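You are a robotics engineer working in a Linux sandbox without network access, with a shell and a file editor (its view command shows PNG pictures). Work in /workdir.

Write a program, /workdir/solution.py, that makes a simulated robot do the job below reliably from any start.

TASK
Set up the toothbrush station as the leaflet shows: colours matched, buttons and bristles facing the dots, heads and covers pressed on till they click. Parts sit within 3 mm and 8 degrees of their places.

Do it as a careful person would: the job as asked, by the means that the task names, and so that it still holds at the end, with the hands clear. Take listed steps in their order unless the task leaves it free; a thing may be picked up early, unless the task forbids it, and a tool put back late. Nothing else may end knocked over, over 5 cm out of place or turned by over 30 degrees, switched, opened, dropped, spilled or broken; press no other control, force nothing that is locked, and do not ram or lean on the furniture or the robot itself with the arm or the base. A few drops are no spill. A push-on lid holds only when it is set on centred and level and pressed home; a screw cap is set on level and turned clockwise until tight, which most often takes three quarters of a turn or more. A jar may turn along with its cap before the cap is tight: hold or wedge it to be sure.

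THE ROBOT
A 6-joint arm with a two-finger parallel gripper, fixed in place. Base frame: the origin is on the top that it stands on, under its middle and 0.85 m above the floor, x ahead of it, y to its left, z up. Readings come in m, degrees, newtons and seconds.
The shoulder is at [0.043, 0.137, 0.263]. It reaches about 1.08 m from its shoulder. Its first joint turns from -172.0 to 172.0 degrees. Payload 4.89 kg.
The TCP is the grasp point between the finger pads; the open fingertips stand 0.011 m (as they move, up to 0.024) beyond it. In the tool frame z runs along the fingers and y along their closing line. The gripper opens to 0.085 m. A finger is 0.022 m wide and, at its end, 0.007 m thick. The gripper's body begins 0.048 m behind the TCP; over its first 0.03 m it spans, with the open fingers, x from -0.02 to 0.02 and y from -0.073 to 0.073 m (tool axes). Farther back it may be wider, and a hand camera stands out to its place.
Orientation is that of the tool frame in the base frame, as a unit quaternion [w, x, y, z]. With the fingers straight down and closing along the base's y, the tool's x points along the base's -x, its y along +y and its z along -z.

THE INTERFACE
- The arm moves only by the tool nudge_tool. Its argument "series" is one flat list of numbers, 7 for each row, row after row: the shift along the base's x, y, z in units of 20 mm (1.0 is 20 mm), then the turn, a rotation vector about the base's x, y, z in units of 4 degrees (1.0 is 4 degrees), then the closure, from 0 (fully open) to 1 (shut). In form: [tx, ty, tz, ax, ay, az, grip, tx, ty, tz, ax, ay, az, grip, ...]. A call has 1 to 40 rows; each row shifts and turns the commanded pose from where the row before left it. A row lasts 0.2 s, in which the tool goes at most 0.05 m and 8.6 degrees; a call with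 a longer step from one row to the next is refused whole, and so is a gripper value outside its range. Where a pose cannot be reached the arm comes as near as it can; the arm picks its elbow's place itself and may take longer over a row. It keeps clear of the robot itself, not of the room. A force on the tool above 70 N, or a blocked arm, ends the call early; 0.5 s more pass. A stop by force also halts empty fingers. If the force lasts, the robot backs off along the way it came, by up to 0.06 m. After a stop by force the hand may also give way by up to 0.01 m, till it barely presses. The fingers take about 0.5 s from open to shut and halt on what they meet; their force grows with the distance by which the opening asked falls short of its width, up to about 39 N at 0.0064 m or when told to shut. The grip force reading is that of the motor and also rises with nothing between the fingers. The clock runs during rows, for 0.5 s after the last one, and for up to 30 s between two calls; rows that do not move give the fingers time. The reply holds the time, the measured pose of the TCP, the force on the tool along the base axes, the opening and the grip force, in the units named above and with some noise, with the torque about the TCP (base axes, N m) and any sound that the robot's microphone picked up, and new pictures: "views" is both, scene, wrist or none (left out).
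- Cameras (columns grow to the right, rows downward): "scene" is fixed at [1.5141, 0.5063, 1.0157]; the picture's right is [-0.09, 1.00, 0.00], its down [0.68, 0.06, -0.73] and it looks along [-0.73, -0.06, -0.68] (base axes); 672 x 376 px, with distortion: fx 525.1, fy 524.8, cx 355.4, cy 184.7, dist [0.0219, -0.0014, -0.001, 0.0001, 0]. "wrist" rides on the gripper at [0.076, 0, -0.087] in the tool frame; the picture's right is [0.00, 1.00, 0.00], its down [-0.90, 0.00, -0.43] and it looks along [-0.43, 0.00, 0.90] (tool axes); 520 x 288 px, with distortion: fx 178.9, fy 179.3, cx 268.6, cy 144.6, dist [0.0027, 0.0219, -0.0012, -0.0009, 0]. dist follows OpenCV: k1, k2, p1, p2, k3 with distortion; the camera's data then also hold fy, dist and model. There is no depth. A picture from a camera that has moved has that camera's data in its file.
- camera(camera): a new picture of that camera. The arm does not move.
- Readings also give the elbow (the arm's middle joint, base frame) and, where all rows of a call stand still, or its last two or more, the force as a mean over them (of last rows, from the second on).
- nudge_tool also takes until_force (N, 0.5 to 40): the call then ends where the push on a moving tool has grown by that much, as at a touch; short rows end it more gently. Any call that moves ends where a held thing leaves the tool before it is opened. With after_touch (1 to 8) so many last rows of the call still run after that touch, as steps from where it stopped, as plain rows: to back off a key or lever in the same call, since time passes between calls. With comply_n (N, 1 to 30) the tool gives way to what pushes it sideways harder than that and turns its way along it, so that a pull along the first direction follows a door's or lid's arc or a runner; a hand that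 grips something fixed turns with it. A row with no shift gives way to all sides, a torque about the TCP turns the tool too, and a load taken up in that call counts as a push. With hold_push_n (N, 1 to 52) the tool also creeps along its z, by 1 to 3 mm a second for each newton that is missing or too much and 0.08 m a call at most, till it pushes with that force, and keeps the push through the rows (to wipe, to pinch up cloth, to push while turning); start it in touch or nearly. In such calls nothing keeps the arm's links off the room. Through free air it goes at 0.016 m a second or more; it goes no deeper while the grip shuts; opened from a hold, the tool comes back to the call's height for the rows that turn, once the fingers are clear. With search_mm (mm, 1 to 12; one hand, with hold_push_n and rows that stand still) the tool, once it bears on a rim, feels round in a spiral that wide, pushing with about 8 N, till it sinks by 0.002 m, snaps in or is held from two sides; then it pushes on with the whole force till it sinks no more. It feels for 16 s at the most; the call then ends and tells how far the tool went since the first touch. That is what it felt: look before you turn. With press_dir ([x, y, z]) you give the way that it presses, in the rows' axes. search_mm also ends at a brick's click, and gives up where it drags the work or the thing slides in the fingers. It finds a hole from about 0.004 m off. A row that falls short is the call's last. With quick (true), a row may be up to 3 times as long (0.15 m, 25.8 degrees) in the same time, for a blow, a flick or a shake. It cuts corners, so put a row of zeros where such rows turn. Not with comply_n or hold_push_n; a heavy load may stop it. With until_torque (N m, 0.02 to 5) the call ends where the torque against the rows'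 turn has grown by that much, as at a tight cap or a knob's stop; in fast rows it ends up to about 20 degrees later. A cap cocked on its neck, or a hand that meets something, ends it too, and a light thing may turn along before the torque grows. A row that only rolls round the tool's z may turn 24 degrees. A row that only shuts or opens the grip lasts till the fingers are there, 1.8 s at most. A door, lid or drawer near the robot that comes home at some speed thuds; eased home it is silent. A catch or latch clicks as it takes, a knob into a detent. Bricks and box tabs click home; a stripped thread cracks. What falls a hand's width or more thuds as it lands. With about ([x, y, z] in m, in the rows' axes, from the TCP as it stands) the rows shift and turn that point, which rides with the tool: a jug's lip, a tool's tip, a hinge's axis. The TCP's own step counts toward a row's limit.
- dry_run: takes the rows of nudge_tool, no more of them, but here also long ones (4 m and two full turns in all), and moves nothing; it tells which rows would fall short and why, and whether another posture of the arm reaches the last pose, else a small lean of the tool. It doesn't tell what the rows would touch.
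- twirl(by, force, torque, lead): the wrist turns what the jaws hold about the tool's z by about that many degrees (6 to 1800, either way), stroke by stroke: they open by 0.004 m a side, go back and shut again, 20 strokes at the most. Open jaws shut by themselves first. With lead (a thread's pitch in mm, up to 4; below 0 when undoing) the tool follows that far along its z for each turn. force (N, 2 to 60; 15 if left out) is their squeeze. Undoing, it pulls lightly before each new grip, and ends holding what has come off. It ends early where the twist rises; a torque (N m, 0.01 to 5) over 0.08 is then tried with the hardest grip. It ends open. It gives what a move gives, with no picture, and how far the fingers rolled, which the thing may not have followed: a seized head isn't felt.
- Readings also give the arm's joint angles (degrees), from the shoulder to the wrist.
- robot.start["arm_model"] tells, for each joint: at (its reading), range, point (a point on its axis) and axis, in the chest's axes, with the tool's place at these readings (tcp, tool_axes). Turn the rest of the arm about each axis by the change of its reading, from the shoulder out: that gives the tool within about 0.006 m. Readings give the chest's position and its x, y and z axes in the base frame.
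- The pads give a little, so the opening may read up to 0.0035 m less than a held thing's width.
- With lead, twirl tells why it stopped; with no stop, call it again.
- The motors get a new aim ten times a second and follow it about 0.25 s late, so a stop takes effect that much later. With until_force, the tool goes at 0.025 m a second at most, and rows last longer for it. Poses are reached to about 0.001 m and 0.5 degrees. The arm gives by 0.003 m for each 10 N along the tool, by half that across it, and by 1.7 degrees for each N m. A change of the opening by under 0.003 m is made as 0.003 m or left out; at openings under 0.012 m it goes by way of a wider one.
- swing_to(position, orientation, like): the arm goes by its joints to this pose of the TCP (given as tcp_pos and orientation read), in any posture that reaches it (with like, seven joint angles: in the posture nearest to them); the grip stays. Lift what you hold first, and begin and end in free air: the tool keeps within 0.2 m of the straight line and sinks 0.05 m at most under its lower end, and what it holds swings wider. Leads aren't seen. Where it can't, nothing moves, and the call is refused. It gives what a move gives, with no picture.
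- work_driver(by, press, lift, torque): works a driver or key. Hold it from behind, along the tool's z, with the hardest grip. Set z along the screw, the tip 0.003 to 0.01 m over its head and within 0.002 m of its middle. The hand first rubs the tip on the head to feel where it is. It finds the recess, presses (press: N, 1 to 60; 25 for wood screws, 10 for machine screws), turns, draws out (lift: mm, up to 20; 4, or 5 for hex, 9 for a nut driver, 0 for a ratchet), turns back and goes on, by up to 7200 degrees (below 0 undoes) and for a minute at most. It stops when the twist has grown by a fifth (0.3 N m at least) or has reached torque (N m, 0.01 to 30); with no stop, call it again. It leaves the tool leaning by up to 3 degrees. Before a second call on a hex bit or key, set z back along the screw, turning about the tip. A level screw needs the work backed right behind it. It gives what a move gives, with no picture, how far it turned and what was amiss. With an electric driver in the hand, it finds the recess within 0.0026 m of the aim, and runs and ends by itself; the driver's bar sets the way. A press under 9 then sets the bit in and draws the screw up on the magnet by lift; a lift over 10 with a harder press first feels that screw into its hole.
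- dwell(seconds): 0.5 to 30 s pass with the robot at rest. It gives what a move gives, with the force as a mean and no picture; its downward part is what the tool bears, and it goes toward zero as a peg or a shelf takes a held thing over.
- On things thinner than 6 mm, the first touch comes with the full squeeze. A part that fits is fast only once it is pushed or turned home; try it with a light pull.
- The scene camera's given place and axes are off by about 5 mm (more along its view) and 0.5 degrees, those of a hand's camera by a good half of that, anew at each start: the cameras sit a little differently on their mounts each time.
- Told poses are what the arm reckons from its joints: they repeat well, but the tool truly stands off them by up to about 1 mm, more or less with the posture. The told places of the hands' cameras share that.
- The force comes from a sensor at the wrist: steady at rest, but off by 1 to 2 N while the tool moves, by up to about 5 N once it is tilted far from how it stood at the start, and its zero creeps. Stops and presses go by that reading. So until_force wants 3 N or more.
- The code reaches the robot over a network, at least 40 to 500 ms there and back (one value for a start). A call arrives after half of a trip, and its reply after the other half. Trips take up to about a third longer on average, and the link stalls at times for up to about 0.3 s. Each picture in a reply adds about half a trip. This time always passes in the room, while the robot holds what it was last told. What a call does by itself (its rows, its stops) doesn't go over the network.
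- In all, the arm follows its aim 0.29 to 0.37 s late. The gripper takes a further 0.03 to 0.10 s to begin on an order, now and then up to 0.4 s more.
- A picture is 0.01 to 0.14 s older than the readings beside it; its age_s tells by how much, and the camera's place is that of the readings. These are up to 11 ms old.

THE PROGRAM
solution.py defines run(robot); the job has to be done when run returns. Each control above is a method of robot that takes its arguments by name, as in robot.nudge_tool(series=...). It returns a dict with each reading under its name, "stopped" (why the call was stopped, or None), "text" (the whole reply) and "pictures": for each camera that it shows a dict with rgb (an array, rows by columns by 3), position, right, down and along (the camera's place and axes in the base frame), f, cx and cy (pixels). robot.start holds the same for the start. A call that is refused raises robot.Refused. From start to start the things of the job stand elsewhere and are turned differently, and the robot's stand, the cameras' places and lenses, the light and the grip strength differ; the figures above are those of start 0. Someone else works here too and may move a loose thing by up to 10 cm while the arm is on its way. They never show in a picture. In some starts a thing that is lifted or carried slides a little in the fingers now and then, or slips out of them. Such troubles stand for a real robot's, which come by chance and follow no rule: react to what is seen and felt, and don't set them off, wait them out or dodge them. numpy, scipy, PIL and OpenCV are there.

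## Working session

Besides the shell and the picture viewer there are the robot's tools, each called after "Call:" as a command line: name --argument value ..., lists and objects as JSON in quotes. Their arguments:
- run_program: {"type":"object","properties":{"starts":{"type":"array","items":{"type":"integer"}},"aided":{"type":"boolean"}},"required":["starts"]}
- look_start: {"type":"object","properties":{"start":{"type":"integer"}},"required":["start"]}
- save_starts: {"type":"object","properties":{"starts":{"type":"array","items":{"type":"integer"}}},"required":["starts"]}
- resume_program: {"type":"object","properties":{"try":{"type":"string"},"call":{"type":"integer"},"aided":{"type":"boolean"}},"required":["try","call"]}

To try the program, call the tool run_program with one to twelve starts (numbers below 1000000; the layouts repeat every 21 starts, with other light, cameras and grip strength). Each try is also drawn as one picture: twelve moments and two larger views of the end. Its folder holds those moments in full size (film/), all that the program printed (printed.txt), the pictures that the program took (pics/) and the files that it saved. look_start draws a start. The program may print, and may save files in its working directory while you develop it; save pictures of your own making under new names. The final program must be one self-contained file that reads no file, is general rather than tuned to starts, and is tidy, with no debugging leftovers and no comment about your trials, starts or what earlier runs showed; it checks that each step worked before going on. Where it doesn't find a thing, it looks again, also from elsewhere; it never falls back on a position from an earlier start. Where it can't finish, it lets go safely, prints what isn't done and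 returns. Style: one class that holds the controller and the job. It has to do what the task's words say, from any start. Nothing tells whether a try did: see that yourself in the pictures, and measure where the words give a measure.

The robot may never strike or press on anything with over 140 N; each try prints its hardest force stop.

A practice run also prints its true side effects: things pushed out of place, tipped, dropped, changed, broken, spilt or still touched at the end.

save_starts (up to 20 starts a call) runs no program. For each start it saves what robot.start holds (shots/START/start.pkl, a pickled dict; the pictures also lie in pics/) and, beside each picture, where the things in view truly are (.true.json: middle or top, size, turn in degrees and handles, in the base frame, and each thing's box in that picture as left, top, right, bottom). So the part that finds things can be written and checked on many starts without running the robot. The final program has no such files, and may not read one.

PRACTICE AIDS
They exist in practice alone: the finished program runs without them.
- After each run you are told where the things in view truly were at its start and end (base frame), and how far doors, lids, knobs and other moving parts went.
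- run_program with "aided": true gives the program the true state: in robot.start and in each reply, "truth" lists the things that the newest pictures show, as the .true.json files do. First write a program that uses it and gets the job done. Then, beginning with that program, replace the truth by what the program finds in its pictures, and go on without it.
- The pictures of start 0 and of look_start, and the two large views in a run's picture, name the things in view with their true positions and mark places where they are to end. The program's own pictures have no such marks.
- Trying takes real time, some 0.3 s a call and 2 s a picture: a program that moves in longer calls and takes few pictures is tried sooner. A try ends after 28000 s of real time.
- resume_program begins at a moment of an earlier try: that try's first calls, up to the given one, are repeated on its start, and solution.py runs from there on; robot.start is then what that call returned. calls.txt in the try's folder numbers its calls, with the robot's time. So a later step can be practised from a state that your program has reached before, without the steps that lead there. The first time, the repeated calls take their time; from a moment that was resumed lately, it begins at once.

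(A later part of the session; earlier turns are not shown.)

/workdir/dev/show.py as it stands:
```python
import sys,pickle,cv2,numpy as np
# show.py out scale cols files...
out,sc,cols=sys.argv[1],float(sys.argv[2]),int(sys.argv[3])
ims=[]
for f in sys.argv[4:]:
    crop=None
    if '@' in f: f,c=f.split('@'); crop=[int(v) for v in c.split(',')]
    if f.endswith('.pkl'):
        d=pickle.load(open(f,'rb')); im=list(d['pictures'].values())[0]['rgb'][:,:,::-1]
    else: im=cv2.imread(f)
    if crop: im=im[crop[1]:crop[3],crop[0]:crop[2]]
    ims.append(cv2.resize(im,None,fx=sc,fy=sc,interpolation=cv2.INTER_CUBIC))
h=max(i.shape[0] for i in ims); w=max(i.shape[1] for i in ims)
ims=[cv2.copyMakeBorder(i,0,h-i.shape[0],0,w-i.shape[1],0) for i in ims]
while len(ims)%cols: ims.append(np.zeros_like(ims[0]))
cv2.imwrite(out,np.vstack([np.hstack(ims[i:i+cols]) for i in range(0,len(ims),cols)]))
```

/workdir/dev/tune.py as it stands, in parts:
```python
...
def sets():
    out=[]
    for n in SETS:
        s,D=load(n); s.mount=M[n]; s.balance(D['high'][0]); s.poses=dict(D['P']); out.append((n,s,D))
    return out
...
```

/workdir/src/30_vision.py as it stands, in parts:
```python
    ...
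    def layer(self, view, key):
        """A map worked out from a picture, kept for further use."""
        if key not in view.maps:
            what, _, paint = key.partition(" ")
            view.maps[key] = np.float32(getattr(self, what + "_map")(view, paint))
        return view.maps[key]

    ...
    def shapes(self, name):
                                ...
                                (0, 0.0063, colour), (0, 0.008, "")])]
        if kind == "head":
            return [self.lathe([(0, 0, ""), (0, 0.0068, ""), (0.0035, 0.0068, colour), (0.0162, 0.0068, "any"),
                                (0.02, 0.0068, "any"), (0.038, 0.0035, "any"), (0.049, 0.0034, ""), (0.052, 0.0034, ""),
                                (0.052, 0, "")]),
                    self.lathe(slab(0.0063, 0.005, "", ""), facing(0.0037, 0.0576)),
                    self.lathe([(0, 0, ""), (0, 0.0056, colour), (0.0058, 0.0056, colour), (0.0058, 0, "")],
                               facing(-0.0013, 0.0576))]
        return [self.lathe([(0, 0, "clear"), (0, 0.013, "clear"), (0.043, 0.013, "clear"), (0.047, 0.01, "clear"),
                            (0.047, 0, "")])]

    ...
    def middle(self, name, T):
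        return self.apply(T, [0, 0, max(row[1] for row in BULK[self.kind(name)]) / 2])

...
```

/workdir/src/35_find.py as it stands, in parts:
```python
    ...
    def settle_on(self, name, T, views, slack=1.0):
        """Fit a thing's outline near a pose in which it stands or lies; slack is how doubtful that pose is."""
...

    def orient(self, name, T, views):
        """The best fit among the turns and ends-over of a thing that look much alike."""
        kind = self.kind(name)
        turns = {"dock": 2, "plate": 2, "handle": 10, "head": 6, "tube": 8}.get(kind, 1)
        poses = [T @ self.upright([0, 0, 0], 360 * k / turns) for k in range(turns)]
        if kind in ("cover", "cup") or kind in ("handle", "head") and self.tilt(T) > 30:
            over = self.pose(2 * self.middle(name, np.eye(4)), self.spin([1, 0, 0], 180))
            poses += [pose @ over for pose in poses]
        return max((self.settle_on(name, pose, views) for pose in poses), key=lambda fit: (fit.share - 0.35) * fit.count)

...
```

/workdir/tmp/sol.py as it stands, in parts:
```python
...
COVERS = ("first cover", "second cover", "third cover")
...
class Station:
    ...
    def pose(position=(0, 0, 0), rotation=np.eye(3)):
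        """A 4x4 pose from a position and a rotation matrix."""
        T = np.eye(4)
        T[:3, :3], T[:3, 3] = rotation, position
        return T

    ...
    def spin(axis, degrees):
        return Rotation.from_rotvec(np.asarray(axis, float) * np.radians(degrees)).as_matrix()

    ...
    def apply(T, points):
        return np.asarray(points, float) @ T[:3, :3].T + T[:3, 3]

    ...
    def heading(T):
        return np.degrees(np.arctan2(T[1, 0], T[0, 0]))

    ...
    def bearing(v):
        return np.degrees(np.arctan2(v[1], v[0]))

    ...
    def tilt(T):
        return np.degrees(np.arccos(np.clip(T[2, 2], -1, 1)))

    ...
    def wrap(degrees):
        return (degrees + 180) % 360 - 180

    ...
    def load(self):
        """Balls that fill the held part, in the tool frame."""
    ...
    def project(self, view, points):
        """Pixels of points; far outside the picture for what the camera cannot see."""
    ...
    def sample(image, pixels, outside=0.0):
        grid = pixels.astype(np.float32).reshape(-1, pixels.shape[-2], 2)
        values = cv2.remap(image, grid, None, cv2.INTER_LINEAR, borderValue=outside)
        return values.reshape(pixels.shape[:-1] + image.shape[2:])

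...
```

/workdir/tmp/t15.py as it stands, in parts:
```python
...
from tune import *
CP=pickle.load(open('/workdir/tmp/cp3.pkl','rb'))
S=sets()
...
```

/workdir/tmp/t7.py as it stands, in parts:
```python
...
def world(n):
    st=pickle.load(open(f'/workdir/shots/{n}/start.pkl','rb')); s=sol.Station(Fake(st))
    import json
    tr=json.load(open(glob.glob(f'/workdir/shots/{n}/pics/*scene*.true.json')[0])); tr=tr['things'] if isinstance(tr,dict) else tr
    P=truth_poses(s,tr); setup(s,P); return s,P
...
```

View /workdir/tmp/a.png

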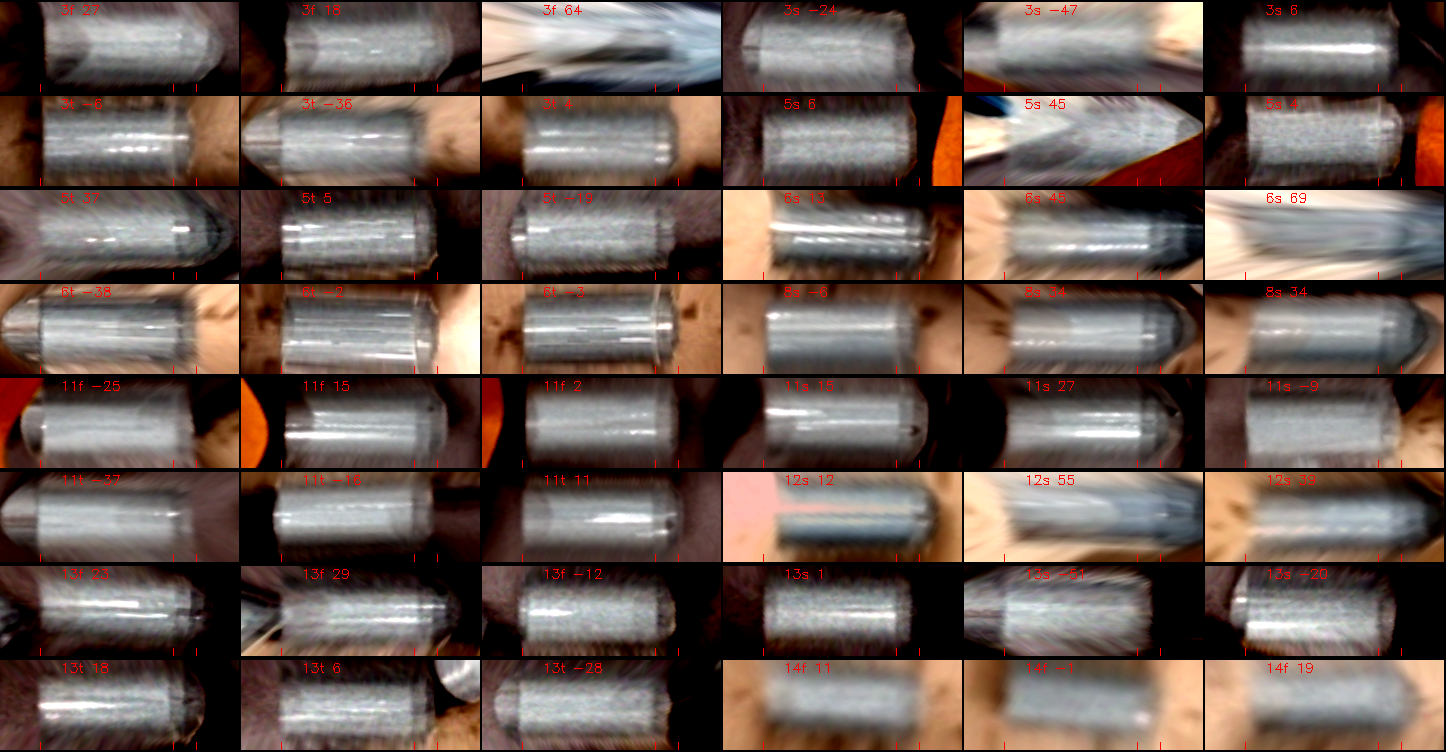

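```bash
cd /workdir; export OMP_NUM_THREADS=1; cat > tmp/t17.py <<'E'
import sys; sys.path.insert(0,'/workdir/dev')
from tune import *
from scipy import ndimage
CP=pickle.load(open('/workdir/tmp/cp2.pkl','rb'))
np.set_printoptions(precision=1,linewidth=250)
def prof(s,T,vs,span=60):
    out=0
    zs=np.arange(-.004,.0511,.0005)
    for v in vs:
        eye=s.apply(np.linalg.inv(T),(v.told@s.mount)[:3,3]); a0=np.arctan2(eye[1],eye[0])
        z,a=np.meshgrid(zs,a0+np.radians(np.linspace(-span,span,25)))
        im=s.sample(np.float32(v.rgb),s.project(v,s.apply(T,np.dstack([.0128*np.cos(a),.0128*np.sin(a),z]))))
        g=np.median(np.gradient(im,axis=1),axis=0); out=out+g
    return zs,np.linalg.norm(out,axis=1)/len(vs)
for n,s,D in sets():
    s.poses={}; over=s.pose([0,0,.047],s.spin([1,0,0],180))
    for k in sol.COVERS:
        T=CP[n,k]
        if (n,k[0]) in((3,'f'),(5,'s')): T=T@over
        zs,g=prof(s,T,D[k]); mx=lambda a,b:g[(zs>a)&(zs<b)].max()
        print(n,k[0],'L' if s.tilt(T)>30 else 'S',f'{mx(.0385,.042)/mx(.005,.0085):.1f}',g[4:32:2],g[-32:-4:2])
E
python3 tmp/t17.py
```

```text
3 f L 1.5 [ 2.5  2.   6.3 16.5  7.6  1.1  0.5  0.5  0.4  0.2  0.5  0.3  0.3  0.4] [0.2 0.3 0.  0.1 0.4 0.3 0.4 0.4 0.4 0.2 0.6 0.4 0.5 1.1]
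3 s L 3.7 [3.2 5.9 3.7 0.6 0.3 0.2 0.4 0.9 0.1 0.1 0.2 0.1 0.2 0.2] [0.5 0.4 1.4 3.4 2.2 1.4 0.4 1.5 3.8 6.4 7.8 5.9 0.5 1.1]
3 t L 5.3 [1.  1.2 7.  9.4 2.7 0.4 0.6 0.2 0.1 0.2 0.3 0.2 0.2 0.1] [0.5 0.5 0.9 0.8 1.7 0.6 0.5 0.7 1.3 1.5 1.2 2.  1.9 0.5]
5 f S 15.5 [0.3 1.4 4.  4.2 2.7 1.  0.2 0.2 0.1 0.2 0.2 0.2 0.2 0.3] [0.1 0.1 0.1 2.6 5.7 3.5 1.1 0.3 2.  4.7 3.1 0.9 0.2 0.3]
5 s L 1.1 [0.9 1.9 9.1 6.7 0.7 0.4 0.5 1.1 0.9 0.2 0.3 0.2 0.3 0.3] [ 0.4  0.4  0.4  0.2  1.   0.8  0.4  2.9  4.9  3.8  5.4 22.3 13.9  3.8]
5 t L 5.8 [0.6 0.3 5.1 3.  2.4 0.3 0.4 0.9 0.5 0.1 0.4 0.3 0.2 0.3] [0.2 0.2 0.2 0.2 4.6 4.2 0.4 0.2 2.4 5.1 4.  4.1 2.5 0.4]
6 f S 6.5 [0.2 0.7 2.1 3.9 3.1 0.4 1.4 0.8 0.4 0.3 0.2 0.2 0.  0.1] [0.3 0.5 0.3 2.8 5.4 3.2 0.2 0.8 2.4 6.  2.9 1.2 1.1 0.8]
6 s L 2.9 [1.6 1.8 2.3 2.3 3.9 2.1 0.8 0.6 0.4 0.4 0.3 0.3 0.2 0.1] [0.1 0.1 0.3 0.1 0.1 0.4 1.2 2.7 2.5 1.6 0.7 2.2 3.5 1.9]
6 t L 23.4 [0.4 2.3 7.2 6.7 0.7 0.7 0.5 0.2 0.1 0.2 0.1 0.2 0.3 0.1] [0.1 0.2 0.2 1.5 1.7 5.1 1.8 0.9 0.6 3.  1.7 6.7 6.  1.6]
8 f S 11.1 [0.6 2.9 4.7 5.  3.4 0.8 0.6 0.4 0.1 0.1 0.1 0.2 0.1 0.1] [0.2 0.1 1.  2.9 4.5 2.7 0.6 0.8 2.7 4.2 2.5 1.1 0.6 0.2]
8 s L 5.3 [0.7 1.2 1.1 2.2 2.7 1.7 1.  0.5 0.4 0.  0.1 0.2 0.2 0.2] [0.2 0.3 0.3 0.1 1.3 2.9 2.3 0.1 0.3 1.8 2.4 1.1 0.4 0.6]
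8 t S 8.4 [0.2 0.3 0.7 1.4 0.7 0.3 0.4 0.3 0.4 0.5 0.3 0.3 0.3 0.3] [0.1 0.1 0.6 2.7 4.8 4.  1.5 1.  2.3 3.6 2.9 1.6 0.5 0.1]
11 f L 3.4 [ 2.7  9.1 35.5 25.3  4.   1.4  1.7  1.1  0.6  0.4  0.7  1.4  0.5  0. ] [0.1 0.1 0.1 0.2 2.6 3.2 1.6 0.3 1.3 6.1 4.9 5.1 2.9 0.8]
11 s L 13.2 [ 2.   4.5 10.8  9.2  3.   1.7  0.2  0.1  0.   0.1  0.3  0.4  0.2  0. ] [0.1 0.1 0.2 0.2 1.8 4.4 2.1 0.3 0.5 1.9 4.1 2.7 0.8 1. ]
11 t L 9.1 [6.9 6.6 7.9 2.5 0.2 0.1 0.3 0.3 0.1 0.2 0.5 0.3 0.1 0.1] [0.1 0.3 0.6 3.4 3.6 0.9 0.3 0.7 2.6 3.3 3.9 1.4 0.3 0.9]
12 f S 9.7 [1.1 3.1 5.7 6.6 4.8 2.2 0.1 0.3 0.6 0.6 0.3 0.1 0.1 0.1] [0.2 0.4 0.9 3.4 6.6 4.4 1.3 0.6 3.1 5.7 3.5 0.9 0.2 0.2]
12 s L 0.5 [0.5 0.9 1.3 1.8 2.  2.5 2.3 1.2 0.6 0.4 0.4 0.3 0.3 0.1] [0.1 0.1 0.1 0.3 0.  0.1 0.3 1.  1.9 1.7 1.1 0.8 1.7 2.8]
12 t S 12.4 [0.5 1.2 2.2 3.4 2.7 0.9 0.2 0.5 0.5 0.1 0.1 0.1 0.2 0.2] [0.1 0.1 1.3 4.9 7.3 3.6 1.1 1.  4.6 5.3 2.7 1.3 0.2 0.1]
13 f L 10.4 [1.7 7.  8.7 3.5 3.9 0.6 0.1 0.6 0.3 0.1 0.2 0.7 0.4 0.7] [ 0.5  0.6  0.2  0.2  2.5  5.8  1.8  0.5  1.   5.3 10.6  7.3  1.6  1.8]
13 s L 5.6 [1.  2.4 6.3 6.7 0.6 0.3 1.1 0.5 1.  0.2 0.3 0.2 0.4 0.3] [ 0.9  0.9  0.3  2.2  5.7  2.7  1.4  2.4  6.5 12.9 16.9 12.6  3.6  0.2]
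13 t L 11.1 [0.5 5.5 6.2 1.7 0.8 0.2 0.4 0.4 0.4 0.3 0.1 0.2 0.4 0.6] [0.3 0.5 1.5 6.5 3.2 0.3 0.6 3.3 9.9 6.2 4.8 3.8 1.6 0.4]
14 f L 0.9 [0.9 1.  1.4 1.7 1.3 1.1 0.6 0.5 0.3 0.2 0.3 0.4 0.1 0.1] [0.2 0.2 0.2 0.1 0.4 0.2 0.2 0.6 0.6 0.8 1.4 1.7 1.9 1.6]
14 s S 5.9 [0.3 0.9 2.  2.3 1.9 0.7 0.3 0.6 0.6 0.5 0.4 0.2 0.1 0. ] [0.3 0.6 1.5 2.8 3.9 3.1 1.6 1.5 2.5 3.5 2.9 1.7 0.7 0.1]
14 t S 7.9 [1.3 3.  4.8 3.9 1.3 0.2 0.5 0.6 0.5 0.5 0.5 0.2 0.3 0.2] [0.3 1.1 1.8 3.5 4.5 2.1 0.9 1.4 3.4 4.3 2.2 0.4 0.9 0.6]
```

```bash
cd /workdir; export OMP_NUM_THREADS=1; python3 - <<'E'
p='src/30_vision.py'; t=open(p).read()
t=t.replace('''[(0, 0, "clear"), (0, 0.013, "clear"), (0.043, 0.013, "clear"), (0.047, 0.01, "clear"),
                            (0.047, 0, "")]''','''[(0, 0, "clear"), (0, 0.0125, "clear"), (0.042, 0.0129, "clear"), (0.045, 0.0117, "clear"),
                            (0.047, 0.009, "clear"), (0.047, 0, "")]''')
open(p,'w').write(t)
p='src/35_find.py'; t=open(p).read()
t=t.replace('''    def orient(self''','''    def dome_odds(self, T, views):
        """Odds that a cover's dome is at the end that its pose says: its wall ends in a seam 7 mm short of there."""
        steps = 0
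        for view in views:
            eye = self.apply(np.linalg.inv(T), view.told[:3, 3])
            z, angle = np.meshgrid(np.arange(-6, 101) / 2000, np.arctan2(eye[1], eye[0]) + np.linspace(-1, 1, 25))
            wall = self.apply(T, np.dstack([0.0128 * np.cos(angle), 0.0128 * np.sin(angle), z]))
            pixels = self.project(view, wall)
            seen = self.sample(self.layer(view, "free hand"), pixels).min(1) > 0.99
            if seen.sum() > 8:
                steps = steps + np.median(np.gradient(self.sample(np.float32(view.rgb), pixels[seen]), axis=1), axis=0)
        steps = np.linalg.norm(steps + np.zeros((107, 3)), axis=1) + 0.1
        said, other = (np.minimum(edge[:13], edge[80:93]).max() for edge in (steps, steps[::-1]))
        return said / other

    def orient(self''')
open(p,'w').write(t)
E
cat > tmp/t18.py <<'E'
import sys; sys.path.insert(0,'/workdir/dev')
from tune import *
CP=pickle.load(open('/workdir/tmp/cp3.pkl','rb'))
for n,s,D in sets():
    s.poses={}; over=s.pose([0,0,.047],s.spin([1,0,0],180))
    for k in sol.COVERS:
        T=CP[n,k]; vs=D[k]; a=s.settle_on(k,T,vs).pose; b=s.settle_on(k,T@over,vs).pose; ov=D['over']
        print(n,k[0],'L' if s.tilt(T)>30 else 'S',f'{s.dome_odds(a,vs):.1f} {1/s.dome_odds(b,vs):.1f} two {s.dome_odds(a,vs[:2]):.1f} over {s.dome_odds(a,ov):.1f} all {s.dome_odds(a,ov+vs):.1f}',(s.middle(k,a)*1000).round(1), ((s.middle(k,a)-[o['centre'] for o in D['truth'] if 'cover' in o['name']][sol.COVERS.index(k)])*1000).round(1))
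E
python3 tmp/t18.py
```

```text
3 f L 0.8 0.7 two 0.8 over 0.7 all 0.6 [545.9 587.3  18.8] [-1.1  0.3 -0.2]
3 s L 3.2 4.4 two 4.1 over 2.8 all 3.9 [619.3 675.9  18.7] [-0.7  0.9 -0.3]
3 t L 2.3 2.6 two 2.6 over 1.2 all 1.4 [620.6 755.8  14.4] [-0.4 -1.2  1.4]
5 f S 10.4 4.4 two 4.0 over 1.3 all 3.7 [ 648.6 -573.8   30. ] [-0.4  0.2  0. ]
5 s L 1.5 0.9 two 2.5 over 3.6 all 2.1 [ 743.  -694.6   19.8] [-1.  -0.6  0.8]
5 t L 2.9 3.4 two 2.9 over 3.6 all 7.5 [ 707.8 -623.6   19.7] [-0.2  0.4  0.7]
6 f S 2.2 1.9 two 3.0 over 0.9 all 0.9 [850.8  45.2  30. ] [-0.2  0.2  0. ]
6 s L 5.0 3.1 two 4.7 over 6.2 all 5.7 [1108.    94.5   12.4] [ 1.  -0.5 -0.6]
6 t L 8.1 4.0 two 3.5 over 3.1 all 6.4 [948.1 103.1  13.2] [0.1 0.1 0.2]
8 f S 4.8 1.3 two 3.8 over 1.1 all 3.0 [870.9  39.8  30.6] [-0.1 -0.2  0.6]
8 s L 4.5 1.6 two 6.4 over 1.2 all 2.8 [1033.3   93.1   14.2] [-0.7 -0.9  1.2]
8 t S 2.5 0.9 two 2.5 over 1.2 all 1.1 [971.1  41.4  30.6] [0.1 0.4 0.6]
11 f L 2.0 2.1 two 1.9 over 2.0 all 2.0 [1021.1   28.6   20. ] [ 1.1 -0.4  1. ]
11 s L 6.4 5.9 two 6.2 over 8.3 all 8.6 [889.4  35.9  18.7] [ 1.4 -0.1  0.7]
11 t L 9.4 11.2 two 10.8 over 4.9 all 8.7 [945.1  41.2  19.4] [1.1 0.2 1.4]
12 f S 6.8 1.1 two 6.2 over 0.8 all 3.4 [867.7  83.9  29.4] [-0.3  0.9 -0.6]
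12 s L 3.5 1.2 two 2.5 over 3.4 all 3.5 [1102.3  158.5   12.9] [ 0.3  1.5 -0.1]
12 t S 5.8 1.1 two 1.3 over 1.5 all 2.1 [967.6  83.   30.6] [-0.4  1.   0.6]
13 f L 4.5 4.9 two 6.3 over 3.4 all 6.2 [854.6  30.7  20. ] [-0.4 -0.3  1. ]
13 s L 1.9 1.6 two 2.1 over 1.2 all 1.3 [1013.3   16.1   19.2] [0.3 0.1 0.2]
13 t L 9.5 5.9 two 8.3 over 6.4 all 9.2 [913.4  34.1  18.8] [ 0.4  0.1 -0.2]
14 f L 1.3 1.0 two 1.9 over 1.2 all 1.5 [994.6 213.4  12.6] [-0.4 -1.6 -0.4]
14 s S 3.0 1.0 two 2.8 over 1.7 all 1.0 [915.4  53.   29.6] [ 0.4 -0.  -0.4]
14 t S 5.9 4.5 two 1.3 over 1.4 all 3.2 [965.5  53.1  29.9] [ 0.5  0.1 -0.1]
```

```bash
cd /workdir; export OMP_NUM_THREADS=1
cat > tmp/t19.py <<'E'
import sys; sys.path.insert(0,'/workdir/tmp')
from t7 import *
np.set_printoptions(precision=3)
for n in range(28):
    s,P=world(n); c=s.robot.start['pictures']['scene']; p=np.array(c['position']); a=np.array(c['along']); aim=p-a*p[2]/a[2]
    B=s.bench@s.pose([.68,.099,0]); I=np.linalg.inv(B)
    print(n,round(s.heading(B)),'aim',s.apply(I,aim)[:2],round(s.bearing(aim)-s.heading(B)),'cam',s.apply(I,p),'tcp',s.apply(I,s.tool[:3,3]),'hub',s.apply(I,s.hub)[:2],'dock',s.apply(I,P['dock'][:3,3])[:2],round(s.wrap(s.heading(P['dock'])-s.heading(B))))
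E
python3 tmp/t19.py
```

```text
0 45 aim [-0.077 -0.1  ] -1 cam [ 0.761 -0.805  1.016] tcp [-0.137 -0.345  0.255] hub [-0.625 -0.135] dock [ 0.002 -0.123] 9
1 0 aim [ 0.137 -0.08 ] 2 cam [-0.405 -0.642  0.809] tcp [-0.187 -0.1    0.278] hub [-0.619 -0.101] dock [ 0.001 -0.155] 97
2 0 aim [ 0.124 -0.136] -3 cam [-0.436 -0.578  0.848] tcp [-0.089 -0.055  0.293] hub [-0.616 -0.101] dock [ 0.015 -0.174] -161
3 45 aim [ 0.016 -0.095] 0 cam [-0.593 -0.604  0.636] tcp [-0.056 -0.337  0.254] hub [-0.599 -0.137] dock [-0.011 -0.12 ] -11
4 -45 aim [ 0.133 -0.097] 4 cam [-0.533 -0.679  0.704] tcp [-0.169 -0.161  0.326] hub [-0.627 -0.115] dock [ 0.024 -0.16 ] 7
5 -45 aim [-0.093 -0.11 ] 0 cam [ 0.661 -0.589  0.678] tcp [-0.199 -0.352  0.257] hub [-0.648 -0.065] dock [ 0.013 -0.165] -10
6 0 aim [-0.067 -0.06 ] 4 cam [ 0.671 -0.664  0.715] tcp [-0.319 -0.367  0.335] hub [-0.611 -0.106] dock [-0.005 -0.156] -134
7 -45 aim [-0.062 -0.164] -1 cam [ 0.675 -0.447  0.75 ] tcp [-0.067 -0.434  0.341] hub [-0.608 -0.112] dock [-0.027 -0.151] 178
8 0 aim [ 0.026 -0.203] -9 cam [ 0.595 -0.539  0.826] tcp [-0.083 -0.246  0.322] hub [-0.614 -0.097] dock [ 0.033 -0.147] -89
9 0 aim [-0.06  -0.087] 1 cam [ 0.627 -0.628  0.73 ] tcp [-0.235 -0.308  0.333] hub [-0.633 -0.103] dock [-0.013 -0.149] -11
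10 0 aim [ 0.118 -0.12 ] -1 cam [-0.436 -0.553  0.877] tcp [-0.132  0.225  0.359] hub [-0.597 -0.102] dock [ 0.003 -0.148] 136
11 0 aim [ 0.133 -0.102] 0 cam [-0.46  -0.677  0.78 ] tcp [-0.192 -0.223  0.333] hub [-0.624 -0.098] dock [-0.003 -0.12 ] 20
12 0 aim [-0.063 -0.111] 4 cam [ 0.881 -0.613  1.062] tcp [-0.071 -0.318  0.26 ] hub [-0.621 -0.151] dock [ 0.004 -0.148] -109
13 0 aim [ 0.035 -0.198] -9 cam [ 0.418 -0.607  0.917] tcp [-0.051 -0.004  0.344] hub [-0.605 -0.092] dock [ 0.01  -0.111] 14
14 0 aim [-0.015 -0.148] -4 cam [ 0.528 -0.581  0.834] tcp [-0.112 -0.147  0.261] hub [-0.625 -0.106] dock [ 0.048 -0.164] -103
15 0 aim [-0.063 -0.063] 3 cam [ 0.567 -0.679  0.716] tcp [-0.123 -0.261  0.351] hub [-0.623 -0.095] dock [ 0.002 -0.176] -175
16 0 aim [ 0.13  -0.116] -1 cam [-0.372 -0.651  0.852] tcp [-0.125 -0.164  0.319] hub [-0.633 -0.103] dock [-0.054 -0.156] 105
17 45 aim [-0.039 -0.118] -2 cam [ 0.543 -0.641  0.779] tcp [-0.231 -0.262  0.3  ] hub [-0.607 -0.137] dock [-0.025 -0.144] 4
18 0 aim [ 0.128 -0.13 ] -2 cam [-0.435 -0.582  0.843] tcp [-0.124 -0.173  0.325] hub [-0.629 -0.099] dock [-0.002 -0.14 ] -156
19 0 aim [-0.046 -0.171] -7 cam [ 0.672 -0.575  1.202] tcp [-0.151 -0.368  0.351] hub [-0.622 -0.094] dock [-0.018 -0.144] -63
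20 0 aim [-0.094 -0.008] 9 cam [ 0.569 -0.798  0.609] tcp [-0.295 -0.368  0.341] hub [-0.621 -0.102] dock [-0.041 -0.137] 77
21 45 aim [ 0.147 -0.081] 1 cam [-0.61  -0.667  0.617] tcp [-0.088  0.035  0.28 ] hub [-0.625 -0.135] dock [ 0.002 -0.123] 9
22 0 aim [-0.044 -0.135] -3 cam [ 0.589 -0.487  0.819] tcp [-0.131 -0.25   0.256] hub [-0.619 -0.101] dock [ 0.001 -0.155] 97
23 0 aim [ 0.139 -0.097] 0 cam [-0.512 -0.686  0.707] tcp [-0.253  0.025  0.316] hub [-0.617 -0.101] dock [ 0.014 -0.174] -161
24 45 aim [-0.055 -0.159] -6 cam [ 0.549 -0.462  0.845] tcp [-0.197 -0.35   0.304] hub [-0.599 -0.137] dock [-0.011 -0.121] -11
25 -45 aim [ 0.113 -0.151] 0 cam [-0.583 -0.452  0.786] tcp [-0.238 -0.075  0.279] hub [-0.627 -0.115] dock [ 0.024 -0.16 ] 7
26 -45 aim [-0.093 -0.073] 3 cam [ 0.614 -0.681  0.662] tcp [-0.178 -0.318  0.31 ] hub [-0.648 -0.065] dock [ 0.013 -0.165] -10
27 0 aim [-0.113 -0.092] 1 cam [ 0.734 -0.684  0.673] tcp [-0.289 -0.515  0.28 ] hub [-0.611 -0.106] dock [-0.005 -0.156] -134
```

```bash
cd /workdir; python3 dev/show.py tmp/a.png 0.75 3 $(for n in 10 21 20 3 13 23 5 9 19; do ls shots/$n/pics/*scene*.png | head -1; done)
```

```text
(no output)
```

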